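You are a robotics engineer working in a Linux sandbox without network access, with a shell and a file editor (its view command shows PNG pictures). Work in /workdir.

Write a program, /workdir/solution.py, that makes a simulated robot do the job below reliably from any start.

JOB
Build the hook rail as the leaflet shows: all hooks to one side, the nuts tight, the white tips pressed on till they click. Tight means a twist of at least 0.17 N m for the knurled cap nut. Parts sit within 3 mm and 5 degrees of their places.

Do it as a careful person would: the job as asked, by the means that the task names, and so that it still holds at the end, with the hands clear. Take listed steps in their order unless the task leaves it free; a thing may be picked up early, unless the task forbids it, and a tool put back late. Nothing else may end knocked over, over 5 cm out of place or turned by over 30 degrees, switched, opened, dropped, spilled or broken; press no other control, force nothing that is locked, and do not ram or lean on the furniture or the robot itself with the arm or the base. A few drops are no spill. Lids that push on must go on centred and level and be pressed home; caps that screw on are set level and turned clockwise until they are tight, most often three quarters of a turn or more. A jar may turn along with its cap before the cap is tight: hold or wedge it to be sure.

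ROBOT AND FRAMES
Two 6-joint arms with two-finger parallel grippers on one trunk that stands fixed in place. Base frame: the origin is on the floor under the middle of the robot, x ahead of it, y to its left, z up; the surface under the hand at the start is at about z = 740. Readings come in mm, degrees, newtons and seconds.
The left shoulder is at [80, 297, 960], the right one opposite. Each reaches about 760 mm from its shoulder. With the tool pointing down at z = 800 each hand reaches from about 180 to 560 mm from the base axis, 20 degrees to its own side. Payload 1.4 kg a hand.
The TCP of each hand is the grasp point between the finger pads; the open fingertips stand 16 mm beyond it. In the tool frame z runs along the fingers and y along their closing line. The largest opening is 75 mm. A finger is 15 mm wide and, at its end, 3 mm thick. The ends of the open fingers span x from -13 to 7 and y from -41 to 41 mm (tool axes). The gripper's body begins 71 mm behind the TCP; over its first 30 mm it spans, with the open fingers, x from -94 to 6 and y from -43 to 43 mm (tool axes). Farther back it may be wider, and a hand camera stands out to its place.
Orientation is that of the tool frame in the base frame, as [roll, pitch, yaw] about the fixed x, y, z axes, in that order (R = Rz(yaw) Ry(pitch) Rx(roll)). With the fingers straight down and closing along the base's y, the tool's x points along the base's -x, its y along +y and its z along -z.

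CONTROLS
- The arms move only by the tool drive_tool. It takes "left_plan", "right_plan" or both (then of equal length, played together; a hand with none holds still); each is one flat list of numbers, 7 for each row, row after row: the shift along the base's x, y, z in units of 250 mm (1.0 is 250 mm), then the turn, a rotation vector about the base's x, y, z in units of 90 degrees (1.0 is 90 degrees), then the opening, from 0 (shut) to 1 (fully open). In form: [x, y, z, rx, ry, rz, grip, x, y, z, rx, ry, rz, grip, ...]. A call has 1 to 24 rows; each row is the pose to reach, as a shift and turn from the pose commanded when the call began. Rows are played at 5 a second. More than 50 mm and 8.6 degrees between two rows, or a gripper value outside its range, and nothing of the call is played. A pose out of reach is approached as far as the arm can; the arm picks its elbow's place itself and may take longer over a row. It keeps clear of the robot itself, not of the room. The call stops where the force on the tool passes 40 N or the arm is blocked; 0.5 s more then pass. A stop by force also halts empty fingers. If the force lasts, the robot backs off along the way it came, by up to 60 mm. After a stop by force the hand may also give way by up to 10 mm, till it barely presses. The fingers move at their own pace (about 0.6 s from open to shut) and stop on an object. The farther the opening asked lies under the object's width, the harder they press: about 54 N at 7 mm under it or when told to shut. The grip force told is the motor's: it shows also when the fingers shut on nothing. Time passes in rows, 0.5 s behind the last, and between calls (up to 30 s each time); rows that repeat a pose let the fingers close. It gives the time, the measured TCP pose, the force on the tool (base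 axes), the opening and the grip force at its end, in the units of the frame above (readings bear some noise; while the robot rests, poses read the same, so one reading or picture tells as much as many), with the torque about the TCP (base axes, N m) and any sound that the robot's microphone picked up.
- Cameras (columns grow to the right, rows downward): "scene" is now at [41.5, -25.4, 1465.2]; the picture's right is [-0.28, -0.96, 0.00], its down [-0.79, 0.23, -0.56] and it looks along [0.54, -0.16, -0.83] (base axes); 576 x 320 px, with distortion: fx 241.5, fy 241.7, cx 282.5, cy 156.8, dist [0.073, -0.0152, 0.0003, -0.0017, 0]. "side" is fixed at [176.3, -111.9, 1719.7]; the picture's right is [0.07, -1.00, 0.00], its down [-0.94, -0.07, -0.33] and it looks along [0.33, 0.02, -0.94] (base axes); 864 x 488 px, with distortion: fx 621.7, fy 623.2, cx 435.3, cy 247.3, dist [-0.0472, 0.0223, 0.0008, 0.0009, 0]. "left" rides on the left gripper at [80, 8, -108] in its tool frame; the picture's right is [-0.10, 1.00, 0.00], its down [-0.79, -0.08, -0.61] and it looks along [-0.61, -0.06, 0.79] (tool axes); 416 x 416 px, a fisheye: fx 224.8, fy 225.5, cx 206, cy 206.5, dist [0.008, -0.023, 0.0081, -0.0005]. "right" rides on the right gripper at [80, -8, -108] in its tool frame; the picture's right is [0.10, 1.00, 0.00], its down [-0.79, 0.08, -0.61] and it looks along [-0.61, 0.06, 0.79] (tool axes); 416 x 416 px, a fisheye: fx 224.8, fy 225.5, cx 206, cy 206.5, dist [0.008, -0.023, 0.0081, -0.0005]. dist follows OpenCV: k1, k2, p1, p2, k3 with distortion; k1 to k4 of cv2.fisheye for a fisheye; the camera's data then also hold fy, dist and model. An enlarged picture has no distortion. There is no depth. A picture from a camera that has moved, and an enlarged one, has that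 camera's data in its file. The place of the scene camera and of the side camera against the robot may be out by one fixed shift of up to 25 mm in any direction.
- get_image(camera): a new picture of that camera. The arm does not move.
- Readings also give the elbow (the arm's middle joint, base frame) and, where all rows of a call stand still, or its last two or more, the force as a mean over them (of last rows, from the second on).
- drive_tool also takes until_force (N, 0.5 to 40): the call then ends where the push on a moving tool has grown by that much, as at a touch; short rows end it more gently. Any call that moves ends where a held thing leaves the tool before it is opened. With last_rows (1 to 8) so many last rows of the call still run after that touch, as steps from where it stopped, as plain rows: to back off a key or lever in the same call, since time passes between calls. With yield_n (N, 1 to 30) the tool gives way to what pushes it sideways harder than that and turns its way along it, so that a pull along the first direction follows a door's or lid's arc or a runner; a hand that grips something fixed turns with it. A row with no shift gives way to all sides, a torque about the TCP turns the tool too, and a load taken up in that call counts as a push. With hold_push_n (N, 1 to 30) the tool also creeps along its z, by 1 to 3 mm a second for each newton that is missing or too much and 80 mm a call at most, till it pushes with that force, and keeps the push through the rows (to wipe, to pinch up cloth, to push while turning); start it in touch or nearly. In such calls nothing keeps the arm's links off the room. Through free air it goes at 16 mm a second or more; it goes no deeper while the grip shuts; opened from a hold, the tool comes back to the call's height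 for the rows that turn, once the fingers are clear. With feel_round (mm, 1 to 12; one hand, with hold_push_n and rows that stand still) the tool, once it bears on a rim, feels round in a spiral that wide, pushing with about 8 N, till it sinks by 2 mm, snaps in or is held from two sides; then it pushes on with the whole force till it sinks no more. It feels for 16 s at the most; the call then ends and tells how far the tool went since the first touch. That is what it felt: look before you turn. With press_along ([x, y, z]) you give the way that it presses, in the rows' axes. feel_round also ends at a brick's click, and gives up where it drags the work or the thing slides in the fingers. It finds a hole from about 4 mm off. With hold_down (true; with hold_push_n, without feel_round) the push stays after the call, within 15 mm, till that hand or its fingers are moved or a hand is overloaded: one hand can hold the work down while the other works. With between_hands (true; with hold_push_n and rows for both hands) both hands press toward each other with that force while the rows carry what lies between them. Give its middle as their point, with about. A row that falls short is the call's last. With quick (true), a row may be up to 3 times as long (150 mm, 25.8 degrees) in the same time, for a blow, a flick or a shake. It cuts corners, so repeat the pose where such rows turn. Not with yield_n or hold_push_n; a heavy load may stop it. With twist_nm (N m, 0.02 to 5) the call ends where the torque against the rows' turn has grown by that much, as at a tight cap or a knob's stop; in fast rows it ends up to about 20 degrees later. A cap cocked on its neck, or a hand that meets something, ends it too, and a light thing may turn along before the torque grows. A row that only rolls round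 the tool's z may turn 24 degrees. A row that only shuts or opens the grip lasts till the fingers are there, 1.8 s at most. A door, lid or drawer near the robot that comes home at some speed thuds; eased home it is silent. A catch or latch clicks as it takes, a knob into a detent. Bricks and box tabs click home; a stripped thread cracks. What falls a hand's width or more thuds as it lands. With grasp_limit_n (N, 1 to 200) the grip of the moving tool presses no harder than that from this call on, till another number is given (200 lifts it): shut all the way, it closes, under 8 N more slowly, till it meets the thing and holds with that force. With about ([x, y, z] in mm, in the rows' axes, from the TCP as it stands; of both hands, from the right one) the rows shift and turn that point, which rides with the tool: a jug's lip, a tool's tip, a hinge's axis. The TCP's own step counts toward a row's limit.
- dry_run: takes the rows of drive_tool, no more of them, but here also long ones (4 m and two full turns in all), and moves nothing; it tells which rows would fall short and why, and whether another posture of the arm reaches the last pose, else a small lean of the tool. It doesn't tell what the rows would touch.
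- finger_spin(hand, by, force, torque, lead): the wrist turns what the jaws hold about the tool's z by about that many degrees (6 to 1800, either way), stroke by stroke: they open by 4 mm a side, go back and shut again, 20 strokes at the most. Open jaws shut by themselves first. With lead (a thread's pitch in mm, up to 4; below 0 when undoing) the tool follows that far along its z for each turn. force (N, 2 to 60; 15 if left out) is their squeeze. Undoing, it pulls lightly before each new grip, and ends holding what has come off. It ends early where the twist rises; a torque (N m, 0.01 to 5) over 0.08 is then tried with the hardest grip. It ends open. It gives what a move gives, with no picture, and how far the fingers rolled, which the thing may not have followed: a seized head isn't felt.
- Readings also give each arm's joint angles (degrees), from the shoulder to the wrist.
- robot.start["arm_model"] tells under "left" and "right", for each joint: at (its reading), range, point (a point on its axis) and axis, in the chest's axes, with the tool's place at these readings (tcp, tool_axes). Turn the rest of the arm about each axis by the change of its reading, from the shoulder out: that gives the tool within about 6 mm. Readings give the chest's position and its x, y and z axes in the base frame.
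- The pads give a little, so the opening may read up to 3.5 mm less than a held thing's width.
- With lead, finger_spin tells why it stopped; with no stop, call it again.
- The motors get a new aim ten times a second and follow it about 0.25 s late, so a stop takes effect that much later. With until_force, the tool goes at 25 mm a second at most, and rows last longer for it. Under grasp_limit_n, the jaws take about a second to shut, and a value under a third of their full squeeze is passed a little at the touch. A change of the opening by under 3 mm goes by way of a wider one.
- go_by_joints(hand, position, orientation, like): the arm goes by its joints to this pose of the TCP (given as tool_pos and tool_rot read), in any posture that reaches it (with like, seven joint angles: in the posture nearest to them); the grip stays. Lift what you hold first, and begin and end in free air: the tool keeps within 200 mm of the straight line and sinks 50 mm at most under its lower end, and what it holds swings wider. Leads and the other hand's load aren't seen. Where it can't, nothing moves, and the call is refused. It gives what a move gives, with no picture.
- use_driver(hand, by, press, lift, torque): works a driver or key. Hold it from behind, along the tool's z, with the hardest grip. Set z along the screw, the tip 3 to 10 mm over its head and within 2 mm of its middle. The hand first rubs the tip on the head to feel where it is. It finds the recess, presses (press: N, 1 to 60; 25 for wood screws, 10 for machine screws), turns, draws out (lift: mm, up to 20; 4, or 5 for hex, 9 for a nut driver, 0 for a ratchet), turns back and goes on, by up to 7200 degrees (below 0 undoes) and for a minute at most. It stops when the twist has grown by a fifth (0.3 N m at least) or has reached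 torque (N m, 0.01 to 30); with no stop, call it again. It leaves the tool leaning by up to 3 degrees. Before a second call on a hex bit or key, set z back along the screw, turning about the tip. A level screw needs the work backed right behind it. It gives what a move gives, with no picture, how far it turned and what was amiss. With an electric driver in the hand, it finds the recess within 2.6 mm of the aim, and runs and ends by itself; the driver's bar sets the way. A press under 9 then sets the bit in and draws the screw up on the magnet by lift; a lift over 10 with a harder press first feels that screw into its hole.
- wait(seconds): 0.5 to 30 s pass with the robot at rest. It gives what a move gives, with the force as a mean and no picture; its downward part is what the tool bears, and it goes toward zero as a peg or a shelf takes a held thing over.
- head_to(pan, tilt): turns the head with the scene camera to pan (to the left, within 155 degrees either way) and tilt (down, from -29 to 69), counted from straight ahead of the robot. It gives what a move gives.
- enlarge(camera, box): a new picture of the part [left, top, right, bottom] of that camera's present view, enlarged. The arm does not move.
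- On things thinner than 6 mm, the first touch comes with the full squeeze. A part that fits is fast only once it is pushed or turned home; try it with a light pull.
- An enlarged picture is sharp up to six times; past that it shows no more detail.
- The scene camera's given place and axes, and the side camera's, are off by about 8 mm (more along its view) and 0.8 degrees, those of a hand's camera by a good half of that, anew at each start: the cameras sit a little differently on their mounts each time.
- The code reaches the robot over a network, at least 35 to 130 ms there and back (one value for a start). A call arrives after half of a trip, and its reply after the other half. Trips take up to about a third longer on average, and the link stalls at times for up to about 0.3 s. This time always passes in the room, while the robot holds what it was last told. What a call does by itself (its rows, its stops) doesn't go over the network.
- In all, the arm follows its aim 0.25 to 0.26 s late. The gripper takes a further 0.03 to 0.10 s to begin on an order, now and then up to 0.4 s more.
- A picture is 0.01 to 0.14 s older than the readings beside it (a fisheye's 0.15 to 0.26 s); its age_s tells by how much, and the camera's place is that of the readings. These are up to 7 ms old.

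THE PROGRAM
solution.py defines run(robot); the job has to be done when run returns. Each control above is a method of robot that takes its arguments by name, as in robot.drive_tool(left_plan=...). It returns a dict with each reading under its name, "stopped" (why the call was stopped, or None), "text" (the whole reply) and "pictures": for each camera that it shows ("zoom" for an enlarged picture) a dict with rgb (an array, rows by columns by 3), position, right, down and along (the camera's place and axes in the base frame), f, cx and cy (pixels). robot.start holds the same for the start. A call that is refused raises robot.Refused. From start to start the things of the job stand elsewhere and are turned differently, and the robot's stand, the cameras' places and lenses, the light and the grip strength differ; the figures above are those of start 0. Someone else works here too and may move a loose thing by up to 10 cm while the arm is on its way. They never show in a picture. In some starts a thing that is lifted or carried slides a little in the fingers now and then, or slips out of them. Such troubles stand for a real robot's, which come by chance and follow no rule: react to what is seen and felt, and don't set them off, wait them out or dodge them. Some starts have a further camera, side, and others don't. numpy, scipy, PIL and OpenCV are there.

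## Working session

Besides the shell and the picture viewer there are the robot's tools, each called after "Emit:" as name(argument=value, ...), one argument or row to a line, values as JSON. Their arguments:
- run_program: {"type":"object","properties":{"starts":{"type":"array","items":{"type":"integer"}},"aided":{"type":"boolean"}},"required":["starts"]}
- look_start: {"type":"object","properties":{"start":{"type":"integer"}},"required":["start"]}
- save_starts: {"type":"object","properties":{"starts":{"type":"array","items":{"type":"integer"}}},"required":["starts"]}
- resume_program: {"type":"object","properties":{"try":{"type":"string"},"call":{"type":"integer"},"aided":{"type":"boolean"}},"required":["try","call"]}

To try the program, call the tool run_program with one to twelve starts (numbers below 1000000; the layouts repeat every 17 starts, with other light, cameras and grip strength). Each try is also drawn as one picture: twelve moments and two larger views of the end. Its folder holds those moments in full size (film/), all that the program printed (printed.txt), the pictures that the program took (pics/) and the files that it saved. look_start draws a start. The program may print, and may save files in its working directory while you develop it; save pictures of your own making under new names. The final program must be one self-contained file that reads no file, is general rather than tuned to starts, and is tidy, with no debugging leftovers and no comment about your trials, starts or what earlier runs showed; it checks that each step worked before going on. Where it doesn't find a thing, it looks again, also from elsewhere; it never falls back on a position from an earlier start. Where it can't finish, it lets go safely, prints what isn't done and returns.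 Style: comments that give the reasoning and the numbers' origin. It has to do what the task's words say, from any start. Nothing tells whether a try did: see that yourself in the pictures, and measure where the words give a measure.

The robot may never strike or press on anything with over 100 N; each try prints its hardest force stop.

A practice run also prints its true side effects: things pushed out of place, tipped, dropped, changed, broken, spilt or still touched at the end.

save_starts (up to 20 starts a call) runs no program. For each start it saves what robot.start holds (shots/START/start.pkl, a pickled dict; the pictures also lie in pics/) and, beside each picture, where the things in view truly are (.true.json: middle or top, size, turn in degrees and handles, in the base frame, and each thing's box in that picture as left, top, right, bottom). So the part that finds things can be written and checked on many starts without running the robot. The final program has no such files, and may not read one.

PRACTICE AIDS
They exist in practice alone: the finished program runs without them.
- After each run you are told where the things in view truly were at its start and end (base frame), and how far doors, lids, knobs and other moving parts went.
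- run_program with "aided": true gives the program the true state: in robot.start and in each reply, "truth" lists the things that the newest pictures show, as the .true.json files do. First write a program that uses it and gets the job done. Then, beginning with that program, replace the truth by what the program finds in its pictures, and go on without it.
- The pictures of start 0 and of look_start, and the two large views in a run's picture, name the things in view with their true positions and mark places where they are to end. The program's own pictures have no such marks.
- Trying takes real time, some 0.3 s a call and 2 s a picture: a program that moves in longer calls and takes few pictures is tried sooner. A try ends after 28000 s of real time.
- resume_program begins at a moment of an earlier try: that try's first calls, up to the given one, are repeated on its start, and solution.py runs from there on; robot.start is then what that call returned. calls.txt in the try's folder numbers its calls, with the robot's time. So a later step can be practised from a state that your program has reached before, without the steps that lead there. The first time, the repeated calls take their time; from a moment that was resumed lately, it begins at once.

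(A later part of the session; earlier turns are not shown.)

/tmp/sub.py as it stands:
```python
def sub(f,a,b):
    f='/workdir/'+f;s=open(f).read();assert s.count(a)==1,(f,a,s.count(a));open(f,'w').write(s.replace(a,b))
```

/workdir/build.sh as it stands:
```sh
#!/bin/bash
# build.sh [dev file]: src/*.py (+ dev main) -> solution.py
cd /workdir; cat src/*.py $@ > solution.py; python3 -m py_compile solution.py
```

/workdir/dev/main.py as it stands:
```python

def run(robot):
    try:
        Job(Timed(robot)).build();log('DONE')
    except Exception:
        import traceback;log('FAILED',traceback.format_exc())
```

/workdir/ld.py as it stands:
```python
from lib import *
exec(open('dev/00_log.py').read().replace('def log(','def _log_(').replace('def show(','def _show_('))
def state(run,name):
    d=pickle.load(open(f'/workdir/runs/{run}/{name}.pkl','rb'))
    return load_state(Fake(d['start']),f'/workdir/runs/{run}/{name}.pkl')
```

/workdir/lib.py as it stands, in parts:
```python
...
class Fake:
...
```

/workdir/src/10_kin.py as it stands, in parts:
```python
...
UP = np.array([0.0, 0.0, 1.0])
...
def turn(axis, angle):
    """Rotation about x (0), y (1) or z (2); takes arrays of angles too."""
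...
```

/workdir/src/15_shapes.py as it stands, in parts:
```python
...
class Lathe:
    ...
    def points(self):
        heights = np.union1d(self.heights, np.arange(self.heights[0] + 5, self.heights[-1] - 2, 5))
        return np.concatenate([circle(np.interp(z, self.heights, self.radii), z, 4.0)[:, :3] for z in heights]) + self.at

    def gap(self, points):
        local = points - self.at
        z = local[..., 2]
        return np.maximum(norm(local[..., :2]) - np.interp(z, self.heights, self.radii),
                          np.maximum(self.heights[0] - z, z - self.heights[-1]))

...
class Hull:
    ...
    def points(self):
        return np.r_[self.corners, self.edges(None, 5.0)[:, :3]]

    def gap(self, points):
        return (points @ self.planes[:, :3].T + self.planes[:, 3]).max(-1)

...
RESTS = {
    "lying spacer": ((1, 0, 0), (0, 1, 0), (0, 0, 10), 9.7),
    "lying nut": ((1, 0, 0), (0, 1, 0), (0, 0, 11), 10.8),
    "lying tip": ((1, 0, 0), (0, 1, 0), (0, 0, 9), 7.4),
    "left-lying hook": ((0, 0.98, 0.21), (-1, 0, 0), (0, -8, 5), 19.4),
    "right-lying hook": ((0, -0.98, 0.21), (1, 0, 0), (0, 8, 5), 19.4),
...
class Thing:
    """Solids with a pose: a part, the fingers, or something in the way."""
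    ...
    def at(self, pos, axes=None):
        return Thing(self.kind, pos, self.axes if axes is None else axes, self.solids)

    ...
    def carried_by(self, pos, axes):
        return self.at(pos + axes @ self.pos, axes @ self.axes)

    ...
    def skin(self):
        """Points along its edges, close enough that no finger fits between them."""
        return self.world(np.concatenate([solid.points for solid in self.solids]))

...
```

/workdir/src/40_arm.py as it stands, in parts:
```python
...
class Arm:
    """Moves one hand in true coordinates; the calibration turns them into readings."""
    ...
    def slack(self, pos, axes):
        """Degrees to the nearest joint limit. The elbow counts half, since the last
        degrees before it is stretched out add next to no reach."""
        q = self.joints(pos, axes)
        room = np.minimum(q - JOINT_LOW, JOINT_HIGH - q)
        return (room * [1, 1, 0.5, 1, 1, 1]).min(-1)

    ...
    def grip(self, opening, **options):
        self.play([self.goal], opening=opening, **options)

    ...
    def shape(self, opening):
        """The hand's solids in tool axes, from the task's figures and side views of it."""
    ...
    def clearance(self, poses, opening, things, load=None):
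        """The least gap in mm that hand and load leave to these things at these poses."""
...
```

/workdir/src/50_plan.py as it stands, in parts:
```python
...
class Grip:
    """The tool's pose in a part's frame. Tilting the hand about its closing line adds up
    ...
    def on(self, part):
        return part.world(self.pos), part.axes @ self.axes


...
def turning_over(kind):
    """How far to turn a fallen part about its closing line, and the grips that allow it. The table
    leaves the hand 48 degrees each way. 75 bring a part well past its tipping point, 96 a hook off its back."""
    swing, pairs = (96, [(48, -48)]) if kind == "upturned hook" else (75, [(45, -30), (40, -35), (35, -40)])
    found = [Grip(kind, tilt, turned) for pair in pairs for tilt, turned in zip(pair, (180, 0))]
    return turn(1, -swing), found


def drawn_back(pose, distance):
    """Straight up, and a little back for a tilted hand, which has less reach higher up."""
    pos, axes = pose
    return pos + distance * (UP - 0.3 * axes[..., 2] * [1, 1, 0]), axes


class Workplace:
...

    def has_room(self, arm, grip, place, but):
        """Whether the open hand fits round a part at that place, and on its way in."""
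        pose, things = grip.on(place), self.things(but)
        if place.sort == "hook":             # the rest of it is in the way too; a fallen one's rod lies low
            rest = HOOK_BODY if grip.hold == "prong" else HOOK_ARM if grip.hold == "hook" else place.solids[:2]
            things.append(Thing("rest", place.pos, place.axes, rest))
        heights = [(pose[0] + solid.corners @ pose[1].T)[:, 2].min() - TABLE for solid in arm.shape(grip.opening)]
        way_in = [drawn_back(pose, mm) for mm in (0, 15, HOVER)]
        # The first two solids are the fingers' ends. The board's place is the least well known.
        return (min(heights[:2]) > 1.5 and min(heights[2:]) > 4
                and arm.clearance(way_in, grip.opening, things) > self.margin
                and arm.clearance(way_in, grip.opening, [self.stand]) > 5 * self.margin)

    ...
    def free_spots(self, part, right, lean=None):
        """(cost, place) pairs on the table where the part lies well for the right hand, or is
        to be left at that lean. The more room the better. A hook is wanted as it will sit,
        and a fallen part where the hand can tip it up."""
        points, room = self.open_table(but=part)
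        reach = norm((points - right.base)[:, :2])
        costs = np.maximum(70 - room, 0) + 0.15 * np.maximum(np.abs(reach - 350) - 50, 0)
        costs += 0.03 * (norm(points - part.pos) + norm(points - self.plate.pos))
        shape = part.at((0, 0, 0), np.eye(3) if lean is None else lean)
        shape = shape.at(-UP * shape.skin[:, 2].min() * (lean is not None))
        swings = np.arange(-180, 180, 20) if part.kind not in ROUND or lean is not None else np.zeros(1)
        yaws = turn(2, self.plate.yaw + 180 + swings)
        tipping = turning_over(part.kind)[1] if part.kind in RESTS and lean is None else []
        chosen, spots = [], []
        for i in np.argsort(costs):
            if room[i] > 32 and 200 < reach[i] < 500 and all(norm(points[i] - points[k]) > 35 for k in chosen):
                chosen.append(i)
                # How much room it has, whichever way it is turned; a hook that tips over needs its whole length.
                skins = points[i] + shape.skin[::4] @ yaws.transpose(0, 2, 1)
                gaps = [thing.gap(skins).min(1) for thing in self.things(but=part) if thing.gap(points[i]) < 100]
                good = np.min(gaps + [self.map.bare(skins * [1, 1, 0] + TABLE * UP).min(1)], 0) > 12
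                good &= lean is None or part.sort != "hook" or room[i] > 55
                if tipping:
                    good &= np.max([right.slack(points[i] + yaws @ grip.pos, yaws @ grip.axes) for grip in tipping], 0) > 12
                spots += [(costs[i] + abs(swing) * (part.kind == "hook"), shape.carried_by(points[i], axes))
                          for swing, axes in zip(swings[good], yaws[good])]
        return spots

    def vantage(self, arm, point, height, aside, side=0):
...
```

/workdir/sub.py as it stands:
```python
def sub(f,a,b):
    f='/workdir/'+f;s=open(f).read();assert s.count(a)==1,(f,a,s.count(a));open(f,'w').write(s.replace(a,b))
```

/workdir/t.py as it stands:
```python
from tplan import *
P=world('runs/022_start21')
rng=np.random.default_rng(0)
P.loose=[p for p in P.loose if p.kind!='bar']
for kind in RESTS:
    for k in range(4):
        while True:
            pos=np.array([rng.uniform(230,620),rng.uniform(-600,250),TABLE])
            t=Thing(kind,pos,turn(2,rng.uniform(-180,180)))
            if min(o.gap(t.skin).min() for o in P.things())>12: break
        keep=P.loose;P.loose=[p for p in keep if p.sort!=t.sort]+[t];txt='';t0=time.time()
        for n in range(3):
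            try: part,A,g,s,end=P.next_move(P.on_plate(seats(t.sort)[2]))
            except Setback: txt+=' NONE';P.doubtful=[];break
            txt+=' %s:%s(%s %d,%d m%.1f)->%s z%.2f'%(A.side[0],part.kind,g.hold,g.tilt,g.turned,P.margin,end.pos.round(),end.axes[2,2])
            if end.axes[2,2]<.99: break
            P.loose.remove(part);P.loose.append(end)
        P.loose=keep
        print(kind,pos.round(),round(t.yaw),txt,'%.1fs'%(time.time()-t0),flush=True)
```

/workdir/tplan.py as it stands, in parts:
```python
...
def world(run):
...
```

```bash
cd /workdir && python3 - <<'EOF'
from sub import sub
sub('src/50_plan.py','''                if tipping:
                    good &= np.max([right.slack(points[i] + yaws @ grip.pos, yaws @ grip.axes) for grip in tipping], 0) > 12
''','''                if tipping:
                    slacks = np.array([right.slack(points[i] + yaws @ grip.pos, yaws @ grip.axes) for grip in tipping])
                    good &= slacks.max(0) > 12
                    good[good] = [self.has_room(right, tipping[k], shape.carried_by(points[i], axes), part, 10)
                                  for k, axes in zip(slacks.argmax(0)[good], yaws[good])]
''')
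sub('src/50_plan.py','''    def has_room(self, arm, grip, place, but):''','''    def has_room(self, arm, grip, place, but, spare=0):''')
sub('src/50_plan.py','''arm.clearance(way_in, grip.opening, things) > self.margin
''','''arm.clearance(way_in, grip.opening, things) > self.margin + spare
''')
EOF
cat > t2.py <<'EOF'
from tplan import *
R=Arm(Fake(pickle.load(open('runs/022_start21/spacer.pkl','rb'))['start']),'right')
h=Thing('upturned hook',(0,0,0))
# centre of mass estimate
rng=np.random.default_rng(0);pts=rng.uniform([-60,-20,0],[60,20,45],(400000,3));com=pts[h.gap(pts)<0].mean(0);print('com',com)
for swing in range(60,125,6):
    lean=turn(1,-swing);s=h.at((0,0,0),lean);s=s.at(-UP*s.skin[:,2].min())
    low=s.skin[s.skin[:,2].argmin()]
    out=[]
    for tilt in (40,44,48,52):
        g=Grip('upturned hook',tilt,180)
        H=lambda p:[(g.on(p)[0]+so.corners@g.on(p)[1].T)[:,2].min() for so in R.shape(g.opening)]
        out.append((tilt,round(min(H(h)[2:]),1),round(min(H(s)[:2]),1),round(min(H(s)[2:]),1)))
    print(swing,'contact',low.round(),'com',s.world(com).round(),'hook z axis',(lean@h.solids[0].axes[:,2]).round(2),[tuple(map(float,o)) for o in out])
EOF
python3 t2.py
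```

```text
com [10.59082677  0.01348186 13.46926921]
60 contact [-12.  11.   0.] com [-6.  0. 29.] hook z axis [ 0.99  0.   -0.1 ] [(40.0, 25.2, 12.9, 28.6), (44.0, 24.0, 13.3, 31.0), (48.0, 19.8, 13.8, 33.5), (52.0, 10.0, 14.2, 35.8)]
66 contact [-18.  11.   0.] com [-8.  0. 30.] hook z axis [1. 0. 0.] [(40.0, 25.2, 12.5, 25.0), (44.0, 24.0, 12.8, 27.5), (48.0, 19.8, 13.3, 30.0), (52.0, 10.0, 13.7, 32.5)]
72 contact [-16.  11.   0.] com [-10.   0.  30.] hook z axis [0.99 0.   0.11] [(40.0, 25.2, 12.7, 21.8), (44.0, 24.0, 13.0, 24.4), (48.0, 19.8, 13.4, 27.0), (52.0, 10.0, 13.8, 29.5)]
78 contact [-15.  11.   0.] com [-11.   0.  31.] hook z axis [0.98 0.   0.21] [(40.0, 25.2, 12.8, 18.4), (44.0, 24.0, 13.0, 21.0), (48.0, 19.8, 13.4, 23.6), (52.0, 10.0, 13.7, 26.2)]
84 contact [-13.  11.   0.] com [-12.   0.  31.] hook z axis [0.95 0.   0.31] [(40.0, 25.2, 12.7, 12.9), (44.0, 24.0, 12.9, 17.4), (48.0, 19.8, 13.2, 20.0), (52.0, 10.0, 13.5, 22.6)]
90 contact [-11.  11.   0.] com [-13.   0.  31.] hook z axis [0.91 0.   0.41] [(40.0, 25.2, 11.3, -0.4), (44.0, 24.0, 12.6, 8.4), (48.0, 19.8, 12.9, 16.2), (52.0, 10.0, 13.1, 18.8)]
96 contact [-8. 11.  0.] com [-15.   0.  31.] hook z axis [0.86 0.   0.5 ] [(40.0, 25.2, 7.4, -13.7), (44.0, 24.0, 9.8, -5.0), (48.0, 19.8, 12.4, 3.9), (52.0, 10.0, 12.6, 12.8)]
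102 contact [-6. 11.  0.] com [-15.   0.  30.] hook z axis [0.81 0.   0.59] [(40.0, 25.2, 3.5, -26.8), (44.0, 24.0, 5.8, -18.4), (48.0, 19.8, 8.3, -9.7), (52.0, 10.0, 10.7, -1.0)]
108 contact [-4. 11.  0.] com [-16.   0.  29.] hook z axis [0.74 0.   0.67] [(40.0, 25.2, -0.5, -39.6), (44.0, 24.0, 1.7, -31.6), (48.0, 19.8, 4.1, -23.2), (52.0, 10.0, 6.4, -14.7)]
114 contact [-1. 11.  0.] com [-17.   0.  27.] hook z axis [0.67 0.   0.75] [(40.0, 25.2, -4.4, -52.0), (44.0, 24.0, -2.4, -44.5), (48.0, 19.8, -0.2, -36.5), (52.0, 10.0, 2.1, -28.2)]
120 contact [ 1. 11.  0.] com [-17.   0.  25.] hook z axis [0.58 0.   0.81] [(40.0, 25.2, -8.4, -63.9), (44.0, 24.0, -6.5, -56.8), (48.0, 19.8, -4.4, -49.3), (52.0, 10.0, -2.3, -41.5)]
```

```bash
cd /workdir && python3 - <<'EOF'
from sub import sub
sub('src/50_plan.py','(96, [(48, -48)])','(96, [(52, -44)])')
sub('src/50_plan.py','''The table
    leaves the hand 48 degrees each way. 75 bring''','''The table
    leaves the hand 52 degrees one way and 44 the other. 75 bring''')
EOF
timeout 500 python3 t.py | cut -c1-330
```

```text
lying spacer [236.  91. 740.] 149  l:lying spacer(lying spacer -20,180 m2.5)->[340. -20. 740.] z1.00 r:lying spacer(lying spacer 35,180 m2.5)->[ 340. -100.  750.] z0.26 4.3s
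lying spacer [595.  93. 740.] -179  l:lying spacer(lying spacer 35,180 m2.5)->[320. -60. 750.] z0.26 0.1s
lying spacer [ 564. -571.  740.] 83  r:lying spacer(lying spacer 35,180 m2.5)->[ 280. -560.  750.] z0.26 0.2s
lying spacer [299. 134. 740.] 15  l:lying spacer(lying spacer 0,0 m2.5)->[280.   0. 740.] z1.00 r:lying spacer(lying spacer 35,180 m2.5)->[300. -40. 750.] z0.26 4.1s
lying nut [278. -30. 740.] 53  l:lying nut(lying nut -30,0 m2.5)->[ 280. -100.  751.] z0.26 0.1s
lying nut [613. -17. 740.] 54  r:lying nut(lying nut 35,0 m2.5)->[280.   0. 740.] z1.00 l:lying nut(lying nut 35,180 m2.5)->[280.   0. 751.] z0.26 3.4s
lying nut [419. 156. 740.] 156  l:lying nut(lying nut 35,180 m2.5)->[280.   0. 751.] z0.26 0.1s
lying nut [263. 108. 740.] 103  l:lying nut(lying nut 0,180 m2.5)->[260. -20. 740.] z1.00 r:lying nut(lying nut -30,0 m2.5)->[260. -20. 751.] z0.26 3.4s
lying tip [323. 145. 740.] -159  l:lying tip(tip ends 0,90 m2.5)->[280.   0. 740.] z1.00 r:lying tip(lying tip 35,180 m2.5)->[280. -60. 749.] z0.26 3.5s
lying tip [ 361. -472.  740.] -18  r:lying tip(lying tip 0,0 m2.5)->[ 340. -440.  740.] z1.00 r:lying tip(lying tip 0,0 m2.5)->[ 340. -440.  740.] z1.00 r:lying tip(lying tip 0,0 m2.5)->[ 340. -440.  740.] z1.00 9.3s
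lying tip [ 541. -404.  740.] -161  r:lying tip(lying tip 35,180 m2.5)->[ 340. -420.  749.] z0.26 0.1s
lying tip [ 388. -431.  740.] -147  r:lying tip(lying tip 35,180 m2.5)->[ 340. -420.  749.] z0.26 0.2s
left-lying hook [308. 201. 740.] -49  l:left-lying hook(left-lying hook -30,0 m2.5)->[ 340. -280.  748.] z0.26 0.1s
left-lying hook [271. -65. 740.] 154  NONE 12.2s
left-lying hook [402. 211. 740.] 0  NONE 13.3s
left-lying hook [ 600. -209.  740.] 93  NONE 13.5s
right-lying hook [ 594. -502.  740.] 82  NONE 14.2s
right-lying hook [592. 223. 740.] -175  l:right-lying hook(right-lying hook 35,180 m2.5)->[280.   0. 748.] z0.26 0.2s
right-lying hook [567. 234. 740.] 165  l:right-lying hook(right-lying hook 35,180 m2.5)->[280.   0. 748.] z0.26 0.2s
right-lying hook [288. 227. 740.] 140  NONE 12.0s
upturned nut [543. 185. 740.] -84  l:upturned nut(upturned nut -30,0 m2.5)->[280. -80. 749.] z0.26 0.1s
upturned nut [246.  22. 740.] 41  r:upturned nut(upturned nut -30,0 m2.5)->[260.  40. 749.] z0.26 0.2s
upturned nut [241.  11. 740.] -174  r:upturned nut(upturned nut -30,0 m2.5)->[260.  20. 749.] z0.26 0.2s
upturned nut [256. 115. 740.] -156  l:upturned nut(upturned nut -30,0 m2.5)->[ 280. -100.  749.] z0.26 0.1s
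upturned tip [ 364. -234.  740.] 168  r:upturned tip(upturned tip 40,180 m2.5)->[ 340. -420.  746.] z0.26 0.2s
upturned tip [ 576. -408.  740.] -135  r:upturned tip(upturned tip 40,180 m2.5)->[ 340. -420.  746.] z0.26 0.2s
upturned tip [ 342. -102.  740.] 19  r:upturned tip(upturned tip 40,180 m2.5)->[ 280. -100.  746.] z0.26 0.2s
upturned tip [ 604. -286.  740.] 19  r:upturned tip(upturned tip 40,180 m2.5)->[ 340. -420.  746.] z0.26 0.2s
upturned hook [389. 173. 740.] -164  l:upturned hook(upturned hook 52,180 m2.5)->[260.  40. 761.] z-0.10 0.1s
upturned hook [ 598. -492.  740.] 131  r:upturned hook(upturned hook 52,180 m2.5)->[ 380. -540.  761.] z-0.10 0.1s
upturned hook [421. 230. 740.] 99  l:upturned hook(upturned hook -44,0 m2.5)->[ 340. -280.  761.] z-0.10 0.1s
upturned hook [573.  90. 740.] 60  r:upturned hook(upturned hook 40,0 m2.5)->[280. -80. 740.] z1.00 r:upturned hook(upturned hook -44,0 m2.5)->[260. -40. 761.] z-0.10 2.1s
```

```bash
cd /workdir && python3 - <<'EOF'
from sub import sub
sub('src/50_plan.py',', part, 10)',', part)')
sub('src/50_plan.py',', but, spare=0):',', but):')
sub('src/50_plan.py',' > self.margin + spare',' > self.margin')
EOF
cat > t2.py <<'EOF'
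from tplan import *
R=Arm(Fake(pickle.load(open('runs/022_start21/spacer.pkl','rb'))['start']),'right')
for kind in RESTS:
    h=Thing(kind,(0,0,0));lean,G=turning_over(kind);s=h.at((0,0,0),lean);s=s.at(-UP*s.skin[:,2].min());out=[]
    for g in G:
        H=lambda p:[(g.on(p)[0]+so.corners@g.on(p)[1].T)[:,2].min() for so in R.shape(g.opening)]
        out.append((g.tilt,round(min(H(h)[2:]),1),round(min(H(s)[:2]),1),round(min(H(s)[2:]),1)))
    print(kind,[tuple(map(float,o)) for o in out])
EOF
python3 t2.py
```

```text
lying spacer [(45.0, 20.2, 4.9, 15.1), (-30.0, 12.8, 1.1, 18.8), (40.0, 21.7, 4.5, 11.9), (-35.0, 9.9, 0.3, 19.5), (35.0, 23.0, 4.3, 8.8), (-40.0, 7.0, -0.1, 20.3)]
lying nut [(45.0, 20.7, 5.9, 16.1), (-30.0, 13.3, 2.1, 19.8), (40.0, 22.2, 5.5, 12.9), (-35.0, 10.4, 1.3, 20.5), (35.0, 23.5, 5.3, 9.8), (-40.0, 7.5, 0.9, 21.3)]
lying tip [(45.0, 20.2, 3.9, 14.1), (-30.0, 12.8, 0.1, 17.8), (40.0, 21.7, 3.5, 10.9), (-35.0, 9.9, -0.7, 18.5), (35.0, 23.0, 3.3, 7.8), (-40.0, 7.0, -1.2, 19.3)]
left-lying hook [(45.0, 33.2, 6.3, 16.6), (-30.0, 25.8, 2.6, 20.3), (40.0, 34.7, 5.9, 13.3), (-35.0, 22.9, 1.8, 20.9), (35.0, 36.0, 5.7, 10.2), (-40.0, 20.0, 1.3, 21.8)]
right-lying hook [(45.0, 33.2, 6.3, 16.6), (-30.0, 25.8, 2.6, 20.3), (40.0, 34.7, 5.9, 13.3), (-35.0, 22.9, 1.8, 20.9), (35.0, 36.0, 5.7, 10.2), (-40.0, 20.0, 1.3, 21.8)]
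upturned nut [(45.0, 25.7, 5.7, 16.0), (-30.0, 18.3, 2.0, 19.6), (40.0, 27.2, 5.3, 12.7), (-35.0, 15.4, 1.1, 20.3), (35.0, 28.5, 5.1, 9.6), (-40.0, 12.5, 0.7, 21.2)]
upturned tip [(45.0, 21.7, 1.9, 12.2), (-30.0, 14.3, -1.8, 15.8), (40.0, 23.2, 1.5, 8.9), (-35.0, 11.4, -2.7, 16.5), (35.0, 24.5, 1.3, 5.8), (-40.0, 8.5, -3.1, 17.4)]
upturned hook [(52.0, 10.0, 12.6, 12.8), (-44.0, 6.2, 7.3, 11.3)]
```

```bash
cd /workdir && python3 - <<'EOF'
from sub import sub
f='src/50_plan.py'
s=open(f).read()
a=s.index('    swing, pairs = ');b=s.index('def drawn_back')
s=s[:a]+'''    swing, tilts = (96, [52]) if kind == "upturned hook" else (75, [35, 40, 45])
    return turn(1, -swing), [Grip(kind, tilt, 180) for tilt in tilts]


'''+s[b:]
open(f,'w').write(s)
EOF
timeout 500 python3 t.py | cut -c1-330 | sed 's/left-lying/ll/g;s/right-lying/rl/g;s/lying /ly-/g;s/upturned /up-/g'
```

```text
ly-spacer [236.  91. 740.] 149  l:ly-spacer(ly-spacer -20,180 m2.5)->[340. -20. 740.] z1.00 r:ly-spacer(ly-spacer 35,180 m2.5)->[ 340. -100.  750.] z0.26 2.6s
ly-spacer [595.  93. 740.] -179  l:ly-spacer(ly-spacer 35,180 m2.5)->[320. -60. 750.] z0.26 0.1s
ly-spacer [ 564. -571.  740.] 83  r:ly-spacer(ly-spacer 35,180 m2.5)->[ 280. -560.  750.] z0.26 0.1s
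ly-spacer [299. 134. 740.] 15  l:ly-spacer(ly-spacer 0,0 m2.5)->[280.   0. 740.] z1.00 r:ly-spacer(ly-spacer 35,180 m2.5)->[300. -40. 750.] z0.26 2.5s
ly-nut [278. -30. 740.] 53  l:ly-nut(ly-nut 35,180 m2.5)->[260. -20. 751.] z0.26 0.1s
ly-nut [613. -17. 740.] 54  r:ly-nut(ly-nut 35,0 m2.5)->[ 460. -540.  740.] z1.00 r:ly-nut(ly-nut 35,180 m2.5)->[ 280. -560.  751.] z0.26 2.2s
ly-nut [419. 156. 740.] 156  l:ly-nut(ly-nut 35,180 m2.5)->[280.   0. 751.] z0.26 0.1s
ly-nut [263. 108. 740.] 103  l:ly-nut(ly-nut 0,180 m2.5)->[320.  40. 740.] z1.00 r:ly-nut(ly-nut 35,180 m2.5)->[280.   0. 751.] z0.26 2.5s
ly-tip [323. 145. 740.] -159  l:ly-tip(tip ends 0,90 m2.5)->[280.   0. 740.] z1.00 r:ly-tip(ly-tip 35,180 m2.5)->[280. -60. 749.] z0.26 2.3s
ly-tip [ 361. -472.  740.] -18  r:ly-tip(tip ends 0,-90 m2.5)->[ 340. -440.  740.] z1.00 r:ly-tip(ly-tip 35,180 m2.5)->[ 340. -440.  749.] z0.26 2.4s
ly-tip [ 541. -404.  740.] -161  r:ly-tip(ly-tip 35,180 m2.5)->[ 340. -420.  749.] z0.26 0.1s
ly-tip [ 388. -431.  740.] -147  r:ly-tip(ly-tip 35,180 m2.5)->[ 340. -420.  749.] z0.26 0.1s
ll hook [308. 201. 740.] -49  r:ll hook(ll hook 35,180 m2.5)->[260.  40. 748.] z0.26 0.1s
ll hook [271. -65. 740.] 154  r:ll hook(ll hook -10,180 m2.5)->[280.   0. 740.] z1.00 r:ll hook(ll hook 35,180 m2.5)->[ 280. -100.  748.] z0.26 1.7s
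ll hook [402. 211. 740.] 0  l:ll hook(ll hook 0,0 m2.5)->[280.   0. 740.] z1.00 r:ll hook(ll hook 35,180 m2.5)->[ 280. -100.  748.] z0.26 1.6s
ll hook [ 600. -209.  740.] 93  r:ll hook(ll hook -10,180 m0.3)->[ 380. -540.  740.] z1.00 r:ll hook(ll hook 35,180 m2.5)->[ 380. -540.  748.] z0.26 7.3s
rl hook [ 594. -502.  740.] 82  NONE 9.0s
rl hook [592. 223. 740.] -175  l:rl hook(rl hook 35,180 m2.5)->[280.   0. 748.] z0.26 0.2s
rl hook [567. 234. 740.] 165  l:rl hook(rl hook 35,180 m2.5)->[280.   0. 748.] z0.26 0.1s
rl hook [288. 227. 740.] 140  l:rl hook(rl hook 0,180 m2.5)->[280.   0. 740.] z1.00 r:rl hook(rl hook 35,180 m2.5)->[ 280. -100.  748.] z0.26 1.6s
up-nut [543. 185. 740.] -84  l:up-nut(up-nut 35,180 m2.5)->[280.  40. 749.] z0.26 0.1s
up-nut [246.  22. 740.] 41  r:up-nut(up-nut 35,180 m2.5)->[260.  40. 749.] z0.26 0.2s
up-nut [241.  11. 740.] -174  r:up-nut(up-nut 35,180 m2.5)->[ 280. -100.  749.] z0.26 0.2s
up-nut [256. 115. 740.] -156  l:up-nut(up-nut 35,180 m2.5)->[260. -20. 749.] z0.26 0.1s
up-tip [ 364. -234.  740.] 168  r:up-tip(up-tip 40,180 m2.5)->[ 340. -420.  746.] z0.26 0.2s
up-tip [ 576. -408.  740.] -135  r:up-tip(up-tip 40,180 m2.5)->[ 340. -420.  746.] z0.26 0.1s
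up-tip [ 342. -102.  740.] 19  r:up-tip(up-tip 40,180 m2.5)->[ 280. -100.  746.] z0.26 0.1s
up-tip [ 604. -286.  740.] 19  r:up-tip(up-tip 40,180 m2.5)->[ 340. -420.  746.] z0.26 0.1s
up-hook [389. 173. 740.] -164  l:up-hook(up-hook 52,180 m2.5)->[260.  40. 761.] z-0.10 0.1s
up-hook [ 598. -492.  740.] 131  r:up-hook(up-hook 52,180 m2.5)->[ 380. -540.  761.] z-0.10 0.1s
up-hook [421. 230. 740.] 99  l:up-hook(up-hook 52,180 m2.5)->[260.  40. 761.] z-0.10 0.1s
up-hook [573.  90. 740.] 60  r:up-hook(up-hook 40,0 m2.5)->[ 420. -620.  740.] z1.00 r:up-hook(up-hook 52,180 m2.5)->[ 380. -540.  761.] z-0.10 1.2s
```

```bash
cd /workdir && ./build.sh dev/00_log.py dev/main.py && cp -r src src_024
```

```text
(no output)
```

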